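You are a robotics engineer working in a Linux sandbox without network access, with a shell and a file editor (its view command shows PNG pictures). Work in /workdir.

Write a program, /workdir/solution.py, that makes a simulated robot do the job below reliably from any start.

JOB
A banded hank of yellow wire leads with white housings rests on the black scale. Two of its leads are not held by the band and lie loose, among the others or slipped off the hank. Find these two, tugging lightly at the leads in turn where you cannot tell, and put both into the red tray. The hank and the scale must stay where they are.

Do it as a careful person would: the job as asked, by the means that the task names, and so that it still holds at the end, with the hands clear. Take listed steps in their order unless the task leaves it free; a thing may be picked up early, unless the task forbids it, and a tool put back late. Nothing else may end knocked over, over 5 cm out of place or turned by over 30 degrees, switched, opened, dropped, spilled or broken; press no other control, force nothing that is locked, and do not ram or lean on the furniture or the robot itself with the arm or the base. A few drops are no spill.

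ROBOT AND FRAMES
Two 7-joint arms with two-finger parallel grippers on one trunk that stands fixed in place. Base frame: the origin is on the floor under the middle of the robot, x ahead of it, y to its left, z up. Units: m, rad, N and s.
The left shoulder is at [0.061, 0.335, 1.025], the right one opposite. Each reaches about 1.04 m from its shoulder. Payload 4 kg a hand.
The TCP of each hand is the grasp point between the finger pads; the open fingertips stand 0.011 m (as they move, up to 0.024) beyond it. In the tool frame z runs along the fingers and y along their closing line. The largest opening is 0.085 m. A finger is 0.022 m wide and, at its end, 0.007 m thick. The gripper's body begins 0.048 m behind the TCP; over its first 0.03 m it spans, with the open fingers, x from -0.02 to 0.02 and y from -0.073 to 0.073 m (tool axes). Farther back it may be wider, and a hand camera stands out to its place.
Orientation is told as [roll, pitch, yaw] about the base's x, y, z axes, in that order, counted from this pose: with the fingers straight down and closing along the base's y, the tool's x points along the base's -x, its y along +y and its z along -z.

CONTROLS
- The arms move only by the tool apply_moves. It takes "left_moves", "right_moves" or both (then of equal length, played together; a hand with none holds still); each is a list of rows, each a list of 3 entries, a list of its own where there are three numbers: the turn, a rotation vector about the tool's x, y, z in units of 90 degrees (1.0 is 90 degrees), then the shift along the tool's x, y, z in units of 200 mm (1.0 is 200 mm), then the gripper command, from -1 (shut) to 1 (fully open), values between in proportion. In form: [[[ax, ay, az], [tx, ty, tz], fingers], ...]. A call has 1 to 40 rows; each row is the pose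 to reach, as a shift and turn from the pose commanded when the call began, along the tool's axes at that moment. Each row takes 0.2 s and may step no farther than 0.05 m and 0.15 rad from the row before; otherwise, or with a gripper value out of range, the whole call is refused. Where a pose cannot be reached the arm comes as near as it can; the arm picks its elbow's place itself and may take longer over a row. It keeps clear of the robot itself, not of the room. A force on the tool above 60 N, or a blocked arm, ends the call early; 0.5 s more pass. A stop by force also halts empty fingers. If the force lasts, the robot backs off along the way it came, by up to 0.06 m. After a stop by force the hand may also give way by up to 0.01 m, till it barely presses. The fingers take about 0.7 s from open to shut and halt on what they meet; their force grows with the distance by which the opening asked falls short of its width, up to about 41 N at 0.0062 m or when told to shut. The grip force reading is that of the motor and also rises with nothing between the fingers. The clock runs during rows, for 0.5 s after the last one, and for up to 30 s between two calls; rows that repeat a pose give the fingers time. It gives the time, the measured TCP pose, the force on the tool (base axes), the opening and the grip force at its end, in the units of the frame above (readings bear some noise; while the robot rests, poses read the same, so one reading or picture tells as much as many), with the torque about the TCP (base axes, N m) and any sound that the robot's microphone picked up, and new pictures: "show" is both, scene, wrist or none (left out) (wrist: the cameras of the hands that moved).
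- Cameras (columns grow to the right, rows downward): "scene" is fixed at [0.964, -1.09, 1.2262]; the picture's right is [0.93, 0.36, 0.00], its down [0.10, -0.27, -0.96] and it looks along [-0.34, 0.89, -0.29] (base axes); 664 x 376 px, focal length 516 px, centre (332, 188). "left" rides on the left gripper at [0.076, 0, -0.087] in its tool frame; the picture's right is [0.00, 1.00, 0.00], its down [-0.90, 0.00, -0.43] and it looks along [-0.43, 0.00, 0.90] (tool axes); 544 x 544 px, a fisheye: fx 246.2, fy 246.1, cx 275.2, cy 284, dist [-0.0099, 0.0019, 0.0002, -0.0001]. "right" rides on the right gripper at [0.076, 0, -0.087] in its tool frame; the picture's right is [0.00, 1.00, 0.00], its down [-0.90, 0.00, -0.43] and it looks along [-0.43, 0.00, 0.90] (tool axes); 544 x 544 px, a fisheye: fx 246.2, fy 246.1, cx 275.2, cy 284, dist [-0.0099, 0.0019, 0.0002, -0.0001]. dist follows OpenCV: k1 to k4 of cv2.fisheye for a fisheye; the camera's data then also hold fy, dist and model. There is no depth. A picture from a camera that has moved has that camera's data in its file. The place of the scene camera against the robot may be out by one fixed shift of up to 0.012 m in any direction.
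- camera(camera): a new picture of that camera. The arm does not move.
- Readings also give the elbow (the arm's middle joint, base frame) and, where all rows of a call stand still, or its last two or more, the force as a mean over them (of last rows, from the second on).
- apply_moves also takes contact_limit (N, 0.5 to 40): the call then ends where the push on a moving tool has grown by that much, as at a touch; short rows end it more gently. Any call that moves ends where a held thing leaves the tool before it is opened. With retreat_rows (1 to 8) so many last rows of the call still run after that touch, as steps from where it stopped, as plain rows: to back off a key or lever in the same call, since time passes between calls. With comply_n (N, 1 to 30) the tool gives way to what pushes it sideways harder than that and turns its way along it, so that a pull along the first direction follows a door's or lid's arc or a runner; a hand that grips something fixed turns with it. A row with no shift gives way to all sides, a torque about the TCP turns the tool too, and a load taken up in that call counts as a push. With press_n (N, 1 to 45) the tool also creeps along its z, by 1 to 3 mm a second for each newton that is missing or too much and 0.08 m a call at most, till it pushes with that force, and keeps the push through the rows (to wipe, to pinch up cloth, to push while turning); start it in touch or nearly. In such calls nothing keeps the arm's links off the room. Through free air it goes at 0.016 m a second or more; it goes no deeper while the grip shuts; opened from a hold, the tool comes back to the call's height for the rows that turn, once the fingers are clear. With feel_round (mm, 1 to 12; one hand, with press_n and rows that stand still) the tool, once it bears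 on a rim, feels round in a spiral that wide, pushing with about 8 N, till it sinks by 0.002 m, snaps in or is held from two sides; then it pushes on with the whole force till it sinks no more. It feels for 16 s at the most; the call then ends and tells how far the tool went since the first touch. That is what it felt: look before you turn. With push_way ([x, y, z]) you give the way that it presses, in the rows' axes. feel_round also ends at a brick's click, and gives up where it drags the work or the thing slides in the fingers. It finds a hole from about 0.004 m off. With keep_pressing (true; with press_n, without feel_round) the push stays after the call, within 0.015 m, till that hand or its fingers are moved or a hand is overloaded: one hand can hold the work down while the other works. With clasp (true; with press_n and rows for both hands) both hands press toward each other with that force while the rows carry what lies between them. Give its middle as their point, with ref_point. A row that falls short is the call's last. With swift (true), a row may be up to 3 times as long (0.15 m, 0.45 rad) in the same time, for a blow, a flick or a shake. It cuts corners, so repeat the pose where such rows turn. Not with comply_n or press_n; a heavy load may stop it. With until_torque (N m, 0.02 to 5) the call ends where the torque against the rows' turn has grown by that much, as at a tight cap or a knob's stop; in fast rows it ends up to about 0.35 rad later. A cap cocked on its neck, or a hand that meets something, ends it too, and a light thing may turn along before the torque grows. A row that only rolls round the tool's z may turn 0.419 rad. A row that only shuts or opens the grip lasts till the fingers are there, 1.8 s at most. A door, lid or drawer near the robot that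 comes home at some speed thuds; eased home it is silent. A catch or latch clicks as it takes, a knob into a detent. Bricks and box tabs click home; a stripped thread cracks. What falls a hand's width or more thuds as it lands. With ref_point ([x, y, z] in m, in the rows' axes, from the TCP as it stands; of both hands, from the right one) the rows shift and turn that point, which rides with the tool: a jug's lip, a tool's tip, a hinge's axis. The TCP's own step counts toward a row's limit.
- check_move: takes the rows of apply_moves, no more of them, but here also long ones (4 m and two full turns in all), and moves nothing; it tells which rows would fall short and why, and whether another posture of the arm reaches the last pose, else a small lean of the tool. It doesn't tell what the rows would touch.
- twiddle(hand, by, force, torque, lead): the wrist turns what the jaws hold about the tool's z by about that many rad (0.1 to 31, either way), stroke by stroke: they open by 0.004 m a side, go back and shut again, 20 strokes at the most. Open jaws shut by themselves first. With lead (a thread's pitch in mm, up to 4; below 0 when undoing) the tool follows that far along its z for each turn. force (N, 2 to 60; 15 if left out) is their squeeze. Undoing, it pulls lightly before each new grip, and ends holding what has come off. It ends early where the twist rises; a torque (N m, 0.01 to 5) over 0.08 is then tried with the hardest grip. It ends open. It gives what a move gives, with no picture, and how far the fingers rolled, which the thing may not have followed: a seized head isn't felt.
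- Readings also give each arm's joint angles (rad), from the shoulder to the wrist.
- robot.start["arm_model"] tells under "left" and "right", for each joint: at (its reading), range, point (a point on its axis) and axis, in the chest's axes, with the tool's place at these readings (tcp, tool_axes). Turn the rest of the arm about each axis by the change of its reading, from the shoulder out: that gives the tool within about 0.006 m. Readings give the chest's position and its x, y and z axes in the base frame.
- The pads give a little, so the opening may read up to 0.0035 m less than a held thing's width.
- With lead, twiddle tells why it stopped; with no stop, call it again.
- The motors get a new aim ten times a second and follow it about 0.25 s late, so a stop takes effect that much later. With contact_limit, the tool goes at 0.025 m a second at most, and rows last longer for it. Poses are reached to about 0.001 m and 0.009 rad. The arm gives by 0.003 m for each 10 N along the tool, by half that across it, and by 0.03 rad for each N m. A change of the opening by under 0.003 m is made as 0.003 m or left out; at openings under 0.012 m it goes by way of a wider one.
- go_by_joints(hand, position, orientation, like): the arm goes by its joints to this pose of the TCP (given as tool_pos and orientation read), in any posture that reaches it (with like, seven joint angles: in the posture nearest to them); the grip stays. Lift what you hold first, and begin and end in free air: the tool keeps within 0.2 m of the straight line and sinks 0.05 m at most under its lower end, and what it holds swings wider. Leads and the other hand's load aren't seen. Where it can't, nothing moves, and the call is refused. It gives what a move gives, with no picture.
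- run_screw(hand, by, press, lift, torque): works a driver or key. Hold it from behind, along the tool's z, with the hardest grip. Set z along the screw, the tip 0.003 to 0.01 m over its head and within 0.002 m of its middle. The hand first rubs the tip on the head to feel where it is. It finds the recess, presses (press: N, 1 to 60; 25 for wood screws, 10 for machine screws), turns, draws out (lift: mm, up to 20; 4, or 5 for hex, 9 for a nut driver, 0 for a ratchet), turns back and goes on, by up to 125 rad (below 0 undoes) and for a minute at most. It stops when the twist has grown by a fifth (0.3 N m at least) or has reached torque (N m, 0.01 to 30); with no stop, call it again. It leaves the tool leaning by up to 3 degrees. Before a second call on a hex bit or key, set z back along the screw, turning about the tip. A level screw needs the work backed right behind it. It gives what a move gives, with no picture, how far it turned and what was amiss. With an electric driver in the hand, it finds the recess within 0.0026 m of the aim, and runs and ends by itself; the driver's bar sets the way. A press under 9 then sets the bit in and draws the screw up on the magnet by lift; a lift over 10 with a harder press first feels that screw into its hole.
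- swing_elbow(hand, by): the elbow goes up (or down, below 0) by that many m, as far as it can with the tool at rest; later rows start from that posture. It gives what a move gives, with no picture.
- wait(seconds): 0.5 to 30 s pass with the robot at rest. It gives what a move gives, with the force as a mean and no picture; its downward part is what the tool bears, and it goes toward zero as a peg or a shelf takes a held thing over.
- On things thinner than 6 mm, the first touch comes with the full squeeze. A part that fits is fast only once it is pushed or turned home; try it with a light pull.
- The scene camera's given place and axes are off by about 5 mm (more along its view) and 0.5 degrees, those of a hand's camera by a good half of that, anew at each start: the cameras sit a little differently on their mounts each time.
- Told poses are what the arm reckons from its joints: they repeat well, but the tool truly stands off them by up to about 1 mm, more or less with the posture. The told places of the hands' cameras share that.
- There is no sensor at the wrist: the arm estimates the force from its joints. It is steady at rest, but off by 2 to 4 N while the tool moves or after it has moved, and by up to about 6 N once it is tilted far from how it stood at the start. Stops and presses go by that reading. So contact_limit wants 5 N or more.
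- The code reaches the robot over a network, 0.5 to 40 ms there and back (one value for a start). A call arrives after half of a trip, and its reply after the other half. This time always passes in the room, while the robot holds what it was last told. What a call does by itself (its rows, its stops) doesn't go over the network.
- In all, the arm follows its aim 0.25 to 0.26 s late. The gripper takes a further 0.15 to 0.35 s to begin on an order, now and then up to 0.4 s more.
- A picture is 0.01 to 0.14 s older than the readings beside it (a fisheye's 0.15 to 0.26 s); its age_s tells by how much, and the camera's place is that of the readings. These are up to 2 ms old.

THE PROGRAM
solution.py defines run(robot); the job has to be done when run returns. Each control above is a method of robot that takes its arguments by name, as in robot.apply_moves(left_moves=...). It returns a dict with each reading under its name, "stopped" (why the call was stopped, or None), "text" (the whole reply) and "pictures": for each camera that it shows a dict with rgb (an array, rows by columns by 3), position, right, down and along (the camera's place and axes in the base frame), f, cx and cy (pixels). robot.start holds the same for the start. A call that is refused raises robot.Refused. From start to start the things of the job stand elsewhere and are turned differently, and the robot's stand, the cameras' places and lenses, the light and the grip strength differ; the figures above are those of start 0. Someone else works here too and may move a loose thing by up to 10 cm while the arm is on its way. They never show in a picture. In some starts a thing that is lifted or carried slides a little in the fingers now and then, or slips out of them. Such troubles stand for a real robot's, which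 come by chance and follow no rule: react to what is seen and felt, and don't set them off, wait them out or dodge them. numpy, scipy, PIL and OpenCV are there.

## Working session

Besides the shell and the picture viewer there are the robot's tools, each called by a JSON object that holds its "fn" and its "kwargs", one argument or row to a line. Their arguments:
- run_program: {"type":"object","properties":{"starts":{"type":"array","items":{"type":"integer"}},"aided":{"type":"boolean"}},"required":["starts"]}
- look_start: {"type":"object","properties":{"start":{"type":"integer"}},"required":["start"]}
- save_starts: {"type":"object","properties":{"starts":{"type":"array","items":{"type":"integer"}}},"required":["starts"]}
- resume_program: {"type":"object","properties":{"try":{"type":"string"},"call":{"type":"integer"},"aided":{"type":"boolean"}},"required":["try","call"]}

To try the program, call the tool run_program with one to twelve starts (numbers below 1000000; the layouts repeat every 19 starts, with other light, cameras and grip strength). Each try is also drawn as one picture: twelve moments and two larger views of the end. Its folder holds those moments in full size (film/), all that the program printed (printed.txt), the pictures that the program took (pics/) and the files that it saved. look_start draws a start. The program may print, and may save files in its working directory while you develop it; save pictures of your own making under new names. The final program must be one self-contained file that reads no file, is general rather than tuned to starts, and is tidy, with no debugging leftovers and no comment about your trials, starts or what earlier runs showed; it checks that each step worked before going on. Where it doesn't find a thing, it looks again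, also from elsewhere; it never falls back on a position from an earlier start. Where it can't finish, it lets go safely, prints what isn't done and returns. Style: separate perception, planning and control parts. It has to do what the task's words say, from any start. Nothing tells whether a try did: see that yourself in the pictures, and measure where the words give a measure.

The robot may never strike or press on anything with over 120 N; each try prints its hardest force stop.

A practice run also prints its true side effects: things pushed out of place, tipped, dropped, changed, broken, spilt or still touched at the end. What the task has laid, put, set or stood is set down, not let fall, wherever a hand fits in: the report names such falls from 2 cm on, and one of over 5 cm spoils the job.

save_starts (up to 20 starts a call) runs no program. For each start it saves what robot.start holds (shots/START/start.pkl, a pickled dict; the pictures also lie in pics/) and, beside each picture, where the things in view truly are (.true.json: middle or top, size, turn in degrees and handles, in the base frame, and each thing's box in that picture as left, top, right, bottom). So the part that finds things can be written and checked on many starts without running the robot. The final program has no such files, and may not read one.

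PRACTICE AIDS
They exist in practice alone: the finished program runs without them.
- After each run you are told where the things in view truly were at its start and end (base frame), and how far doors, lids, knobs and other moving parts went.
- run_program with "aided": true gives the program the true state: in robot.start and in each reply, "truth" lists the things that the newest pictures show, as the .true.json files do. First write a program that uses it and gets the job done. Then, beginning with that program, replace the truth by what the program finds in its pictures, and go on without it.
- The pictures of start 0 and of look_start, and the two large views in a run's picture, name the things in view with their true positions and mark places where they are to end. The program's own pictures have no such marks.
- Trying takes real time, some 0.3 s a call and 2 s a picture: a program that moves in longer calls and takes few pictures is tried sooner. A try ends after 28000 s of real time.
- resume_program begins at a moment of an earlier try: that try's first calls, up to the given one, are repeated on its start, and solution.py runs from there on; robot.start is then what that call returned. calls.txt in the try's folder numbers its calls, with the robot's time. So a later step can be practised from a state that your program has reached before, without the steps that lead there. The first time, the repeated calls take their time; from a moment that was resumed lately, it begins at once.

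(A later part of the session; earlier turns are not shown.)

View /workdir/pics/m.png

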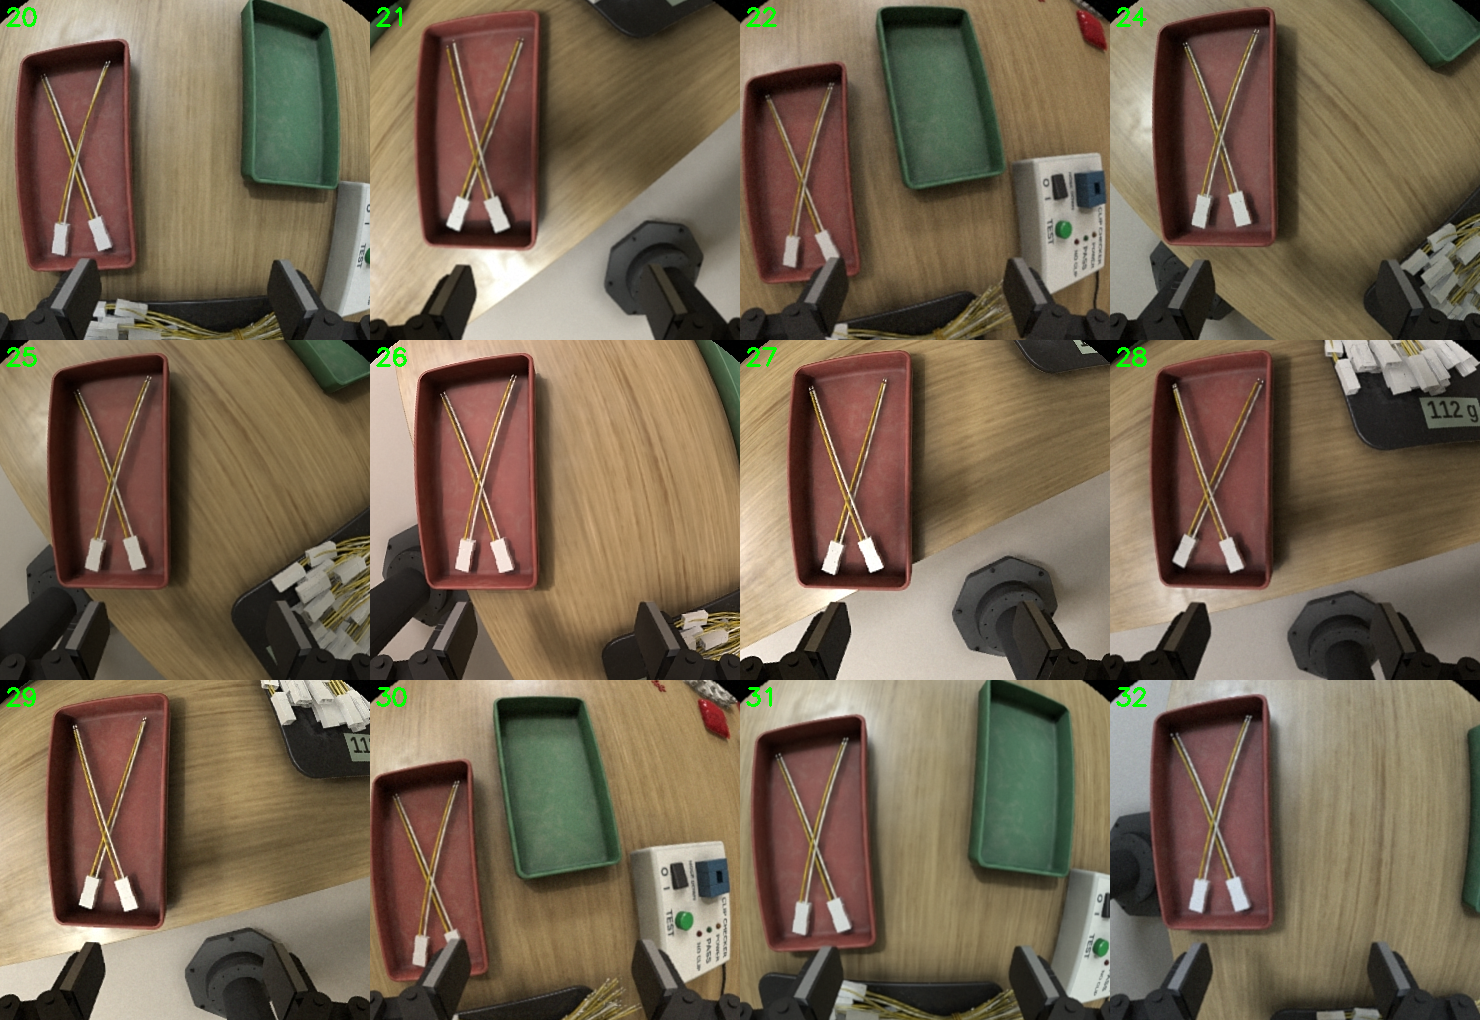

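```bash
cd /workdir; wc dev/sol.py; cat dev/mk.sh dev/hook.py; sed -n 1,520p dev/sol.py
```

```text
 1032  5662 50106 dev/sol.py
#!/bin/sh
cd /workdir/dev; cat sol.py hook.py $1 > ../solution.py


# ---- development hook
import pickle, sys, time, traceback
LOG=[]; TXT=[]
def say(*a): TXT.append(' '.join(str(x) for x in a))
_read0=Arm._read
def _read1(self,reply):
    _read0(self,reply)
    f=sys._getframe(1); names=[]
    while f is not None and len(names)<6:
        n=f.f_code.co_name
        if n not in('move','_move1','<listcomp>','look_from','w','rise'): names.append(n)
        f=f.f_back
    tag='/'.join(names[:2])
    if self.view is not None and self.hand=='right':
        LOG.append(dict(tag=tag,pic=reply['pictures']['right'],p=self.pose.position,R=self.pose.axes,w=self.opening,truth=reply.get('truth'),t=reply['time'],mount=self.mount.copy()))
    if reply['stopped']: say('  STOP',reply['time'],tag,reply['stopped'][:110],self.pose.position.round(4),self.opening)
Arm._read=_read1
_move0=Arm.move
def _move1(self,goal=None,*a,**k):
    ok=_move0(self,goal,*a,**k)
    if not ok and goal is not None: say('  short',sys._getframe(1).f_code.co_name,((self.pose.position-goal.position)*1e3).round(1),round(Rotation.from_matrix(self.pose.axes.T@goal.axes).magnitude(),3),'q7',self.wrist_roll,'strain',round(goal.strain,2))
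    return ok
Arm.move=_move1
def fmt(x):
    if isinstance(x,Lead): return f"L({x.centre.round(4)} h{np.degrees(x.heading):.0f} s{x.slope:.2f} w{x.width*1e3:.0f} c{x.clarity:.2f} tip{x.tip.round(3)})"
    if isinstance(x,Tray): return f"T({x.centre.round(4)} {np.degrees(x.heading):.1f})"
    if isinstance(x,Berth): return str(x)
    if isinstance(x,(bool,np.bool_)) or x is None: return str(x)
    if isinstance(x,float): return f'{x:.4f}'
    return ''
def wrap(owner,name,extra=None):
    f=getattr(owner,name) if not isinstance(owner,dict) else owner[name]
    def w(*a,**k):
        r=f(*a,**k); say(len(LOG),name,*[fmt(x) for x in a if isinstance(x,Berth)],'->',fmt(r),extra(a,r) if extra else ''); return r
    if isinstance(owner,dict): owner[name]=w
    else: setattr(owner,name,w)
def tloc(j,p): return (((p-j.tray.centre)@np.r_[j.tray.axes,[UP]].T)*1e3).round(0)
wrap(Job,'get_bearings',lambda a,r:(a[0].table,a[0].hank.round(3),fmt(a[0].tray)))
wrap(Job,'leads_round',lambda a,r:(round(a[0].table,4),a[0].band.round(3),[(round(float(looseness(l,r,a[0].band)),2),round(float(l.clarity),2)) for l in r[:5]]))
for n in('choose_lead','take','tidy','lay_down'): wrap(Job,n)
wrap(Job,'grip',lambda a,r:(a[0].arm.opening,((a[0].arm.pose.position-a[2].position)*1e3).round(1)))
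wrap(Job,'update_tray',lambda a,r:fmt(a[0].tray))
wrap(Job,'inspect_tray',lambda a,r:[(fmt(l),tloc(a[0],l.front),tloc(a[0],l.tip),bool(lies_in_whole(l,a[0].tray))) for l in a[0].in_tray])
for n in('still_there','hank_followed','room_for_fingers'): wrap(globals(),n)
_run0=run
def run(robot):
    np.set_printoptions(suppress=True,legacy='1.25')
    try: _run0(robot)
    except Exception: say(traceback.format_exc()); print('EXC',traceback.format_exc()[-300:])
    finally:
        pickle.dump(LOG,open('views.pkl','wb')); open('log.txt','w').write('\n'.join(TXT)+'\n')
"""Takes the two loose leads off the banded hank on the scale and lays them in the red tray.

The right hand's camera looks at the hank from a ring of poses. The pictures, refocused plane by plane, show the
housings and wires in space. The likeliest loose lead is gripped by its housing and tugged; if the hank stays
behind, the lead is set down in the tray, gripped afresh and laid along a diagonal, the only way it fits in whole.
"""
import itertools
from dataclasses import dataclass

import cv2
import numpy as np
from scipy import ndimage, optimize
from scipy.spatial.transform import Rotation

UP = np.array([0.0, 0.0, 1.0])

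# The robot.
SHOULDER = np.array([0.061, -0.335, 1.025])
WRIST_BEHIND_TCP, WRIST_REACH, ROLL_RANGE = 0.31, 0.72, 3.0
CAMERA_AT = np.array([0.076, 0.0, -0.0857])
CAMERA_AXES = np.array([[0.0, -0.902, -0.431], [1.0, 0.0, 0.0], [0.0, -0.431, 0.902]])
FINGER_WIDTH, FINGER_THICKNESS, PAD_LENGTH = 0.022, 0.007, 0.0375
OPEN, AJAR, EASED, SHUT = 0.085, 0.018, 0.016, 0.0

# The things.
LOOSE_LEADS = 2
HOUSING_LENGTH, HOUSING_WIDTH, HOUSING_HEIGHT, WIRE_LENGTH = 0.024, 0.011, 0.008, 0.127
TRAY_HALF, TRAY_WALL, TRAY_FLOOR, TRAY_HEIGHT = np.array([0.083, 0.0425]), 0.003, 0.004, 0.026
SCALE_HEIGHT, TARE_KEY_HEIGHT, HANK_HEIGHT = 0.018, 0.003, 0.06


class Unfinished(Exception):
    """The job cannot go on."""


class Dropped(Exception):
    """The lead has left the fingers."""


def level(heading):
    """The level unit vector of a heading."""
    return np.stack([np.cos(heading), np.sin(heading), np.zeros_like(heading)], -1)


def heading_of(vector):
    return np.arctan2(vector[1], vector[0])


def apart(a, b):
    """The distance between points as seen from above."""
    return np.linalg.norm(np.asarray(a)[..., :2] - np.asarray(b)[..., :2], axis=-1)


def fingertip_reach(opening):
    """How far the fingertips stand beyond the TCP; the fingers swing on links."""
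    return np.sqrt(0.0575 ** 2 - (opening / 2 - 0.0055) ** 2) - 0.033


# ----------------------------------------------------------------------------------------------------------------
# Perception: the camera
# ----------------------------------------------------------------------------------------------------------------

class View:
    """A hand-camera picture and the pose from which it was taken."""

    def __init__(self, picture, opening, mount):
        self.rgb = np.asarray(picture["rgb"])
        self.told_position = np.array(picture["position"], float)
        told = np.column_stack([picture["right"], picture["down"], picture["along"]])
        self.told_axes = Rotation.from_matrix(told).as_matrix()
        self.focal = np.array([picture["f"], picture["fy"]])
        self.centre = np.array([picture["cx"], picture["cy"]])
        self.dist = np.array(picture["dist"], float)
        self.opening = opening
        self.clear = self._clear_pixels()
        self.features = None
        self.remount(mount)

    def remount(self, mount):
        """Corrects the told pose by a shift and a turn in the camera's own axes."""
        self.position = self.told_position + self.told_axes @ mount[:3]
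        self.axes = self.told_axes @ Rotation.from_rotvec(mount[3:]).as_matrix()

    def _clear_pixels(self):
        """Mask of the pixels that are inside the lens circle and not hidden by the gripper."""
        rows, columns = self.rgb.shape[:2]
        mask = np.zeros((rows, columns), np.uint8)
        cv2.circle(mask, tuple(int(c) for c in self.centre), min(rows, columns) // 2 - 5, 1, -1)
        inner, tip = self.opening / 2 - 0.002, fingertip_reach(self.opening)
        sections = [(0.013, inner, inner + 0.011, tip + 0.003), (0.014, inner, inner + 0.024, tip - 0.036),
                    (0.02, min(inner, 0.02), inner + 0.05, tip - 0.042), (0.026, 0.0, 0.095, -0.052),
                    (0.04, 0.0, 0.1, -0.09)]
        for side, pair in itertools.product((-1, 1), zip(sections, sections[1:])):
            corners = np.array([[x, side * y, z] for half, near, far, z in pair
                                for x in (-half, half) for y in (near, far)])
            outline = self.lens((corners - CAMERA_AT) @ CAMERA_AXES).astype(np.int32)
            cv2.fillConvexPoly(mask, cv2.convexHull(outline), 0)
        mask[int(rows * 0.77):] = 0
        mask[[0, -1], :] = mask[:, [0, -1]] = 0
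        return mask

    def _bend(self, angle):
        return 1 + sum(k * angle ** (2 * i + 2) for i, k in enumerate(self.dist))

    def lens(self, local):
        """The pixels of points given in the camera's axes."""
        radius = np.hypot(local[..., 0], local[..., 1]) + 1e-12
        angle = np.arctan2(radius, local[..., 2])
        return self.centre + self.focal * local[..., :2] * (angle * self._bend(angle) / radius)[..., None]

    def local_rays(self, pixels):
        flat = (pixels - self.centre) / self.focal
        bent = np.hypot(flat[..., 0], flat[..., 1]) + 1e-12
        angle = bent
        for _ in range(4):
            angle = bent / self._bend(angle)
        return np.concatenate([flat * (np.sin(angle) / bent)[..., None], np.cos(angle)[..., None]], -1)

    def project(self, points):
        return self.lens((points - self.position) @ self.axes)

    def keypoints(self):
        """The rays and descriptors of the picture's SIFT features."""
        if self.features is None:
            grey = cv2.createCLAHE(2.0, (6, 6)).apply(cv2.cvtColor(self.rgb, cv2.COLOR_RGB2GRAY))
            sift = cv2.SIFT_create(1500, contrastThreshold=0.025, enable_precise_upscale=True)
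            found, descriptors = sift.detectAndCompute(grey, cv2.erode(self.clear, np.ones((9, 9), np.uint8)))
            self.features = self.local_rays(np.array([k.pt for k in found]).reshape(-1, 2)), descriptors
        return self.features


class Grid:
    """A square raster on a level plane; rows follow x and columns follow y."""

    def __init__(self, middle, half, step):
        self.step = step
        self.size = 2 * int(round(half / step)) + 1
        self.origin = np.asarray(middle, float)[:2] - step * (self.size // 2)

    def place(self, cell, z):
        return np.r_[self.origin + np.asarray(cell) * self.step, z]

    def drawn(self, points):
        """Points as OpenCV draws them on the raster: column first, with four fractional bits."""
        return np.round((points[..., :2] - self.origin)[..., ::-1] / self.step * 16).astype(np.int32)

    def blur(self, plane, sigma):
        return cv2.GaussianBlur(plane.astype(np.float32), (0, 0), sigma / self.step)

    def rectify(self, view, image, z):
        """An image of the view laid onto the plane at height z, and where the view sees that plane."""
        stride = max(1, int(0.006 / self.step))
        steps = (np.arange(-1, self.size // stride + 2) * stride + (stride - 1) / 2) * self.step
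        x, y = np.meshgrid(self.origin[0] + steps, self.origin[1] + steps, indexing="ij")
        pixels = view.project(np.stack([x, y, np.full_like(x, z)], -1)).astype(np.float32)
        pixels = cv2.resize(pixels, None, fx=stride, fy=stride)[stride:, stride:][:self.size, :self.size]
        seen = cv2.remap(view.clear, pixels, None, cv2.INTER_NEAREST)
        return cv2.remap(image, pixels, None, cv2.INTER_LINEAR), seen

    def refocus(self, views, images, z):
        """The mean of the views' images on the plane at height z, where only what lies in that plane is sharp."""
        total = np.zeros((self.size, self.size, 3), np.float32)
        count = np.zeros((self.size, self.size), np.float32)
        for view, image in zip(views, images):
            plane, seen = self.rectify(view, image, z)
            cv2.accumulate(plane, total, seen)
            count += seen
        return total / np.maximum(count, 1)[..., None], count


class Matches:
    """Features matched between pairs of views, as pairs of rays."""

    def __init__(self, views):
        self.views = views
        pairs, rays = [np.zeros((0, 2), int)], [np.zeros((0, 2, 3))]
        for i, j in itertools.combinations(range(len(views)), 2):
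            (rays_i, marks_i), (rays_j, marks_j) = views[i].keypoints(), views[j].keypoints()
            if min(len(rays_i), len(rays_j)) < 2:
                continue
            good = [a for a, b in cv2.BFMatcher().knnMatch(marks_i, marks_j, k=2) if a.distance < 0.75 * b.distance]
            pairs.append(np.tile([i, j], (len(good), 1)))
            rays.append(np.stack([rays_i[[m.queryIdx for m in good]], rays_j[[m.trainIdx for m in good]]], 1))
        self.pairs, self.rays = np.concatenate(pairs), np.concatenate(rays)
        miss, spread = self.triangulate()
        plausible = (abs(miss) < 0.04) & (spread > 0.15)
        self.pairs, self.rays = self.pairs[plausible], self.rays[plausible]

    def triangulate(self):
        """For each match: the angle by which its rays miss each other, and the angle between them."""
        origins = np.array([v.position for v in self.views])[self.pairs]
        rays = np.einsum("npij,npj->npi", np.array([v.axes for v in self.views])[self.pairs], self.rays)
        base, normal = origins[:, 1] - origins[:, 0], np.cross(rays[:, 0], rays[:, 1])
        spread = np.linalg.norm(normal, axis=1) + 1e-9
        depths = np.einsum("npi,ni->np", np.cross(base[:, None], rays[:, ::-1]), normal) / spread[:, None] ** 2
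        miss = np.sum(base * normal, 1) / spread / (np.linalg.norm(depths, axis=1) + 1e-9)
        spread[(depths < 0.04).any(1)] = 0
        return miss, spread


def pad_shift(views, mount):
    """The camera's shift on its mount that lays the open pads' outline on their edges in the pictures."""
    slopes = []
    for view in views:
        grey = np.log(cv2.GaussianBlur(view.rgb.mean(2), (0, 0), 0.7) + 12)
        slopes.append(np.hypot(cv2.Sobel(grey, -1, 1, 0), cv2.Sobel(grey, -1, 0, 1)))
    edges = np.median(slopes, 0)
    half, gap, tip = FINGER_WIDTH / 2, OPEN / 2, fingertip_reach(OPEN)
    far, root = 0.0005 - half, tip - PAD_LENGTH
    lines = [([far, gap, tip], [-0.7 * far, gap, tip]), ([far, gap, tip], [far, gap, root]),
             ([half, gap, root], [half, gap + FINGER_THICKNESS, root])]
    outline = np.concatenate([np.linspace(a, b, 14)[1:-1] * [1, side, 1] for a, b in lines for side in (-1, 1)])
    local, turn = (outline - CAMERA_AT) @ CAMERA_AXES, Rotation.from_rotvec(mount[3:]).as_matrix()

    def misfit(shift_mm):
        pixels = views[0].lens((local - shift_mm[..., None, :] / 1000) @ turn)
        return -ndimage.map_coordinates(edges, [pixels[..., 1], pixels[..., 0]], order=1).mean(-1)

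    shifts = mount[:3] * 1000 + np.array(list(itertools.product(np.arange(-6, 6.1, 0.5), repeat=3)))
    return optimize.minimize(misfit, shifts[np.argmin(misfit(shifts))], method="Nelder-Mead").x / 1000


def calibrate(views):
    """Finds how the camera sits on its mount, from shared features and the open fingers, and remounts the views."""
    matches = Matches(views)

    def residuals(mount_mm, shift, trust):
        for view in views:
            view.remount(mount_mm / 1000)
        miss = matches.triangulate()[0] / 0.0015
        off = CAMERA_AXES @ (mount_mm[:3] / 1000 - shift)
        return np.r_[np.sign(miss) * np.sqrt(np.log1p(miss ** 2)), off / trust, mount_mm[3:] / 6]

    mount = optimize.least_squares(residuals, np.zeros(6), args=(np.zeros(3), 0.003)).x / 1000
    for _ in range(2):
        prior = pad_shift(views, mount), np.array([3e-4, 3e-4, 5e-5])
        mount = optimize.least_squares(residuals, mount * 1000, args=prior).x / 1000
    for view in views:
        view.remount(mount)
    return mount


# ----------------------------------------------------------------------------------------------------------------
# Perception: table, hank and tray
# ----------------------------------------------------------------------------------------------------------------

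def workspace(step):
    return Grid(SHOULDER + [0.6, 0.3, 0.0], 0.5, step)


def find_table(views, grid, heights):
    """The height of the level plane on which the views' textures agree over the widest area."""
    textures = []
    for view in views:
        grey = np.log(view.rgb.mean(2, dtype=np.float32) + 12)
        texture = cv2.GaussianBlur(grey, (0, 0), 1.2) - cv2.GaussianBlur(grey, (0, 0), 4)
        textures.append(texture / np.sqrt(cv2.GaussianBlur(texture ** 2, (0, 0), 6) + 1e-5))

    def agreement(z):
        planes = [np.multiply(*grid.rectify(view, texture, z)) for view, texture in zip(views, textures)]
        return np.sum(sum(planes) ** 2) / np.sum(np.square(planes))

    return max(heights, key=agreement)


def find_hank(views, table):
    """The middle of the place where white housings and yellow wire lie together on black, or None."""
    grid, z, kinds = workspace(0.003), table + HANK_HEIGHT / 2, []
    colours, count = grid.refocus(views, [v.rgb for v in views], table)
    wood = np.median(colours[count >= len(views) / 2], 0)
    for view in views:
        red, green, blue = cv2.split(view.rgb / wood)
        kinds.append(np.dstack([(blue > 1.4) & (blue > 1.2 * red), (blue < 0.7 * green) & (green > 0.6),
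                                red + green + blue < 1.5]).astype(np.float32))
    shares, count = grid.refocus(views, kinds, z)
    white, yellow, black = cv2.split(shares ** 2 * (count >= 2)[..., None])
    score = grid.blur(white, 0.03) * grid.blur(yellow, 0.04) * grid.blur(black, 0.05)
    if score.max() < 1e-4:
        return None
    return grid.place(np.unravel_index(score.argmax(), score.shape), z)


def white_level(views, hank):
    """The colour that the hank's white housings have in this light."""
    colours = Grid(hank, 0.06, 0.001).refocus(views, [v.rgb for v in views], hank[2] + 0.01)[0].reshape(-1, 3)
    return colours[np.argsort(colours[:, 2])[-len(colours) // 30:]].mean(0)


@dataclass
class Tray:
    centre: np.ndarray
    heading: float

    @property
    def floor(self):
        return self.centre[2] + TRAY_FLOOR

    @property
    def rim(self):
        return self.centre[2] + TRAY_HEIGHT

    @property
    def axes(self):
        return np.array([level(self.heading), level(self.heading + np.pi / 2)])

    def room(self, points):
        """How far inside the walls the outermost of the points is, seen from above."""
        return np.min(TRAY_HALF - TRAY_WALL - abs((points - self.centre) @ self.axes.T))

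    def holds(self, lead):
        return self.room(lead.centre) > 0 and lead.centre[2] < self.rim - HOUSING_HEIGHT / 2

    def silhouette(self, eye, grow=0.0):
        """The corners of rim and foot as they fall on the rim's plane, seen from the eye."""
        corners = np.array([[1, 1], [1, -1], [-1, -1], [-1, 1]])
        rim = self.centre + corners * (TRAY_HALF + grow) @ self.axes + TRAY_HEIGHT * UP
        foot = self.centre + corners * (TRAY_HALF - 0.002 + grow) @ self.axes
        return np.r_[rim, eye + (foot - eye) * (eye[2] - self.rim) / (eye[2] - self.centre[2])]


def red_pixels(view):
    red, green, blue = cv2.split(view.rgb.astype(np.float32))
    redness = cv2.GaussianBlur((red - 2 * green + blue) / (red + green + blue + 30), (0, 0), 0.8)
    return ((redness > 0.07) & (red > 1.15 * blue)).astype(np.float32)


def fit_tray(views, table, near):
    """The tray whose silhouette covers the red round a place, or None."""
    grid, votes = Grid(near, 0.22, 0.001), []
    for view in views:
        red, seen = grid.rectify(view, red_pixels(view), table + TRAY_HEIGHT)
        bridged = cv2.morphologyEx(red, cv2.MORPH_CLOSE, cv2.getStructuringElement(cv2.MORPH_ELLIPSE, (25, 25)))
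        votes.append(seen * (2 * bridged - 1))

    def cover(pose, grow=0.0):
        """The sum of the votes in the silhouettes, and their number."""
        tray, sums = Tray(np.r_[pose[:2], table], pose[2]), np.zeros(2)
        for view, vote in zip(views, votes):
            outline = cv2.convexHull(grid.drawn(tray.silhouette(view.position, grow)))
            inside = vote[cv2.fillConvexPoly(np.zeros(vote.shape, np.uint8), outline, 1, shift=4) > 0]
            sums += inside.sum(), np.count_nonzero(inside)
        return sums

    density = grid.blur(np.sum(votes, 0), 0.025)
    middle = grid.place(np.unravel_index(density.argmax(), density.shape), table)
    pose = max((np.r_[middle[:2], h] for h in np.arange(0, np.pi, 0.2)), key=lambda p: cover(p)[0])
    for size in (1.0, 0.2):
        simplex = pose + size * np.r_[np.zeros((1, 3)), np.diag([0.02, 0.02, 0.2])]
        pose = optimize.minimize(lambda p: -cover(p)[0], pose, method="Nelder-Mead",
                                 options=dict(initial_simplex=simplex, xatol=2e-4, fatol=5)).x
    inside = cover(pose)
    around = cover(pose, 0.01) - inside
    whole = 4 * TRAY_HALF.prod() / grid.step ** 2
    if inside[1] < 0.6 * whole or inside[0] < 0.6 * inside[1] or around[0] > -0.6 * around[1]:
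        return None
    return Tray(np.r_[pose[:2], table], pose[2])


def find_tray(views, table):
    """Tries the red patches on the table, the largest first."""
    grid = workspace(0.004)
    shares, _ = grid.refocus(views, [np.dstack([red_pixels(v)] * 3) for v in views], table + TRAY_HEIGHT / 2)
    _, _, stats, middles = cv2.connectedComponentsWithStats((shares[..., 0] > 0.6).astype(np.uint8))
    for patch in 1 + np.argsort(-stats[1:, cv2.CC_STAT_AREA])[:3]:
        tray = fit_tray(views, table, grid.place(middles[patch, ::-1], table))
        if tray:
            return tray
    return None


# ----------------------------------------------------------------------------------------------------------------
# Perception: the leads
# ----------------------------------------------------------------------------------------------------------------

class Volume:
    """A stack of refocused planes that tells where in space there is white plastic, yellow wire and orange band."""

    def __init__(self, views, white, middle, half, low, high):
        self.grid = grid = Grid(middle, half, 0.0006)
        heights = np.arange(low, high, 0.001)
        self.corner, self.pitch = np.r_[low, grid.origin], np.array([0.001, grid.step, grid.step])
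        self.white, self.yellow = np.zeros((2, len(heights), grid.size, grid.size), np.float32)
        oranges = []
        for k, z in enumerate(heights):
            colours, count = grid.refocus(views, [v.rgb for v in views], z)
            red, green, blue = cv2.split(colours / white)
            seen = cv2.erode((count >= min(3, len(views))).astype(np.float32), np.ones((7, 7)))
            yellow = (red + green) / 2 - blue
            self.white[k], self.yellow[k] = blue, seen * (yellow - grid.blur(yellow, 0.002))
            orange = seen * grid.blur(np.maximum(red - green, 0) * np.maximum(green - blue, 0), 0.002)
            oranges.append((orange.max(), grid.place(np.unravel_index(orange.argmax(), orange.shape), z)))
        self.band = max(oranges, key=lambda found: found[0])[1]

    def sample(self, channel, points):
        cells = (points[..., [2, 0, 1]] - self.corner) / self.pitch
        return ndimage.map_coordinates(channel, np.moveaxis(cells, -1, 0), order=1, mode="nearest")

    def place(self, cells):
        return (self.corner + cells * self.pitch)[..., [1, 2, 0]]


@dataclass
class Lead:
    centre: np.ndarray
    heading: float
    slope: float
    width: float
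    wires: np.ndarray
    marks: np.ndarray

    @property
    def clarity(self):
        """The share of its length over which a stiff pair of wires is seen, from 0 to 1."""
        return self.marks.mean()

    @property
    def axis(self):
        """From the housing toward the wires."""
        return (level(self.heading) + self.slope * UP) / np.hypot(1, self.slope)

    @property
    def front(self):
        return self.centre - self.axis * HOUSING_LENGTH / 2

    @property
    def tip(self):
        return self.wires[-1]


def housing_fit(volume, top, heading, slope=0.0, width=0.0102):
    """How sharply a white rectangle of a housing's size stands out with its middle at each of the tops."""
    spots, one = np.linspace(-0.75, 0.75, 5), np.ones(5)
    outline = np.array([[spots, one], [spots, -one], [one, spots], [-one, spots]]).transpose(0, 2, 1)
    halves = np.array([HOUSING_LENGTH, width]) / 2
    strips = np.array([outline * (halves + shift * (abs(outline) == 1)) for shift in (-0.0008, 0.0008)])
    offsets = strips @ np.array([level(heading) + slope * UP, level(heading + np.pi / 2)])
    inside, outside = (volume.sample(volume.white, top[..., None, None, :] + strip) for strip in offsets)
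    sharpness = np.sqrt(np.maximum(inside - outside, 0)).mean((-1, -2))
    whiteness = np.clip(np.sort(inside, -1)[..., 1].min(-1) / 0.7, 0, 1)
    return (sharpness * whiteness) ** 2


def refine_housing(volume, top, heading):
    """The best-fitting top, heading, slope and width near a first guess, and that fit."""
    start, units = np.r_[top, heading, 0.0, 0.0102], np.array([0.001, 0.001, 0.002, 0.08, 0.1, 0.001])

    def unpack(change):
        x = start + change * units
        return x[:3], x[3], x[4], np.clip(x[5], HOUSING_HEIGHT, HOUSING_WIDTH + 0.0005)

    result = optimize.minimize(lambda c: 0.05 * unpack(c)[2] ** 2 - housing_fit(volume, *unpack(c)), np.zeros(6),
                               method="Nelder-Mead",
                               options=dict(initial_simplex=np.eye(7, 6, -1), xatol=0.05, fatol=1e-4))
    return unpack(result.x), -result.fun


def find_housings(volume, most=24):
    """The housings that lie open to view, as top, heading, slope and width."""
    blur = volume.grid.blur
    blobs = np.array([((blur(plane, 0.003) - blur(plane, 0.009)) * (cv2.erode(plane, np.ones((10, 10))) > 0.45))
                      [::2, ::2] for plane in volume.white[::2]])
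    peaks = np.argwhere((blobs > 0.03) & (blobs > 0.85 * ndimage.maximum_filter(blobs, (1, 5, 5))))
    seeds = volume.place(2 * peaks[np.argsort(-blobs[tuple(peaks.T)])[:20000]])
    headings = np.radians(np.arange(0, 180, 10))
    fits = np.array([housing_fit(volume, seeds, heading) for heading in headings])
    best, found = fits.max(0), []
    while len(found) < most and np.any(best > 0.06):
        i = best.argmax()
        housing, fit = refine_housing(volume, seeds[i], headings[fits[:, i].argmax()])
        top, heading = housing[:2]
        best[(abs((seeds - top) @ level(heading)) < HOUSING_LENGTH / 2)
             & (abs((seeds - top) @ level(heading + np.pi / 2)) < HOUSING_WIDTH / 2)] = 0
        best[apart(seeds, seeds[i]) < 0.004] = 0
        if fit > 0.12 and all(apart(top, other[0]) > 0.006 for other in found):
            found.append(housing)
    return found


def trace_wire(volume, root, heading, slope, pieces=30):
    """Follows a stiff yellow wire from a housing's end by beam search: its path and how clearly each piece shows."""
    side, rise, turn, tilt = np.array(list(itertools.product(
        np.arange(-0.003, 0.0031, 0.00075), (-0.0015, 0, 0.0015), np.arange(-0.15, 0.16, 0.05),
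        (-0.2, -0.1, 0, 0.1, 0.2)))).T
    paths = (root + side[:, None] * level(heading + np.pi / 2) + rise[:, None] * UP)[:, None]
    ways, totals = np.column_stack([heading + turn, slope + tilt]), -20 * turn ** 2
    bends = np.array(list(itertools.product((-0.05, -0.02, 0, 0.02, 0.05), (-0.04, 0, 0.04))))
    marks = np.zeros((len(paths), 0))
    for _ in range(pieces):
        parents = np.repeat(np.arange(len(paths)), len(bends))
        ways = (ways[:, None] + bends).reshape(-1, 2)
        steps = (level(ways[:, 0]) + ways[:, 1:] * UP) / np.hypot(1, ways[:, 1:]) * WIRE_LENGTH / pieces
        points = paths[parents, -1] + steps
        mark = np.clip(volume.sample(volume.yellow, points) / 0.1, -0.3, 1)
        totals = (totals[:, None] - bends ** 2 @ [250, 150]).ravel() + mark
        order = np.argsort(-totals)
        states = np.round(np.column_stack([points, ways])[order] / [0.0005, 0.0005, 0.001, 0.02, 0.04])
        keep = order[np.sort(np.unique(states @ [1, 4e3, 16e6, 32e9, 32e12], return_index=True)[1])[:400]]
        paths = np.concatenate([paths[parents[keep]], points[keep, None]], 1)
        marks = np.column_stack([marks[parents[keep]], mark[keep]])
        ways, totals = ways[keep], totals[keep]
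    return paths[0], marks[0]


def lead_from(volume, top, heading, slope, width):
    """The lead whose wires leave this housing along the heading: the yellow one and the white one beside it."""
    centre = top - 0.003 * UP
    path, yellow = trace_wire(volume, centre + HOUSING_LENGTH / 2 * (level(heading) + slope * UP), heading, slope)
    across = level(heading + np.pi / 2)
    offsets = np.array([0.0042 * (np.cos(a) * across + np.sin(a) * UP) for a in np.arange(16) * np.pi / 8])
    left, middle, right = (volume.sample(volume.white, path[1:] + offsets[:, None] + k * 0.002 * across)
                           for k in (-1, 0, 1))
    pale = np.clip((middle - (left + right) / 2) / 0.13, -0.3, 1)
    beside = pale.mean(1).argmax()
    rise = (path[6, 2] - path[0, 2]) / apart(path[6], path[0])
    return Lead(centre, heading, (slope + rise) / 2, width, path + offsets[beside] / 2, (yellow + pale[beside]) / 2)


def find_leads(volume):
    """A lead for each housing, the clearest first; a stretch of wire counts for one lead only."""
    leads = [max(lead_from(volume, top, heading, slope, width),
```

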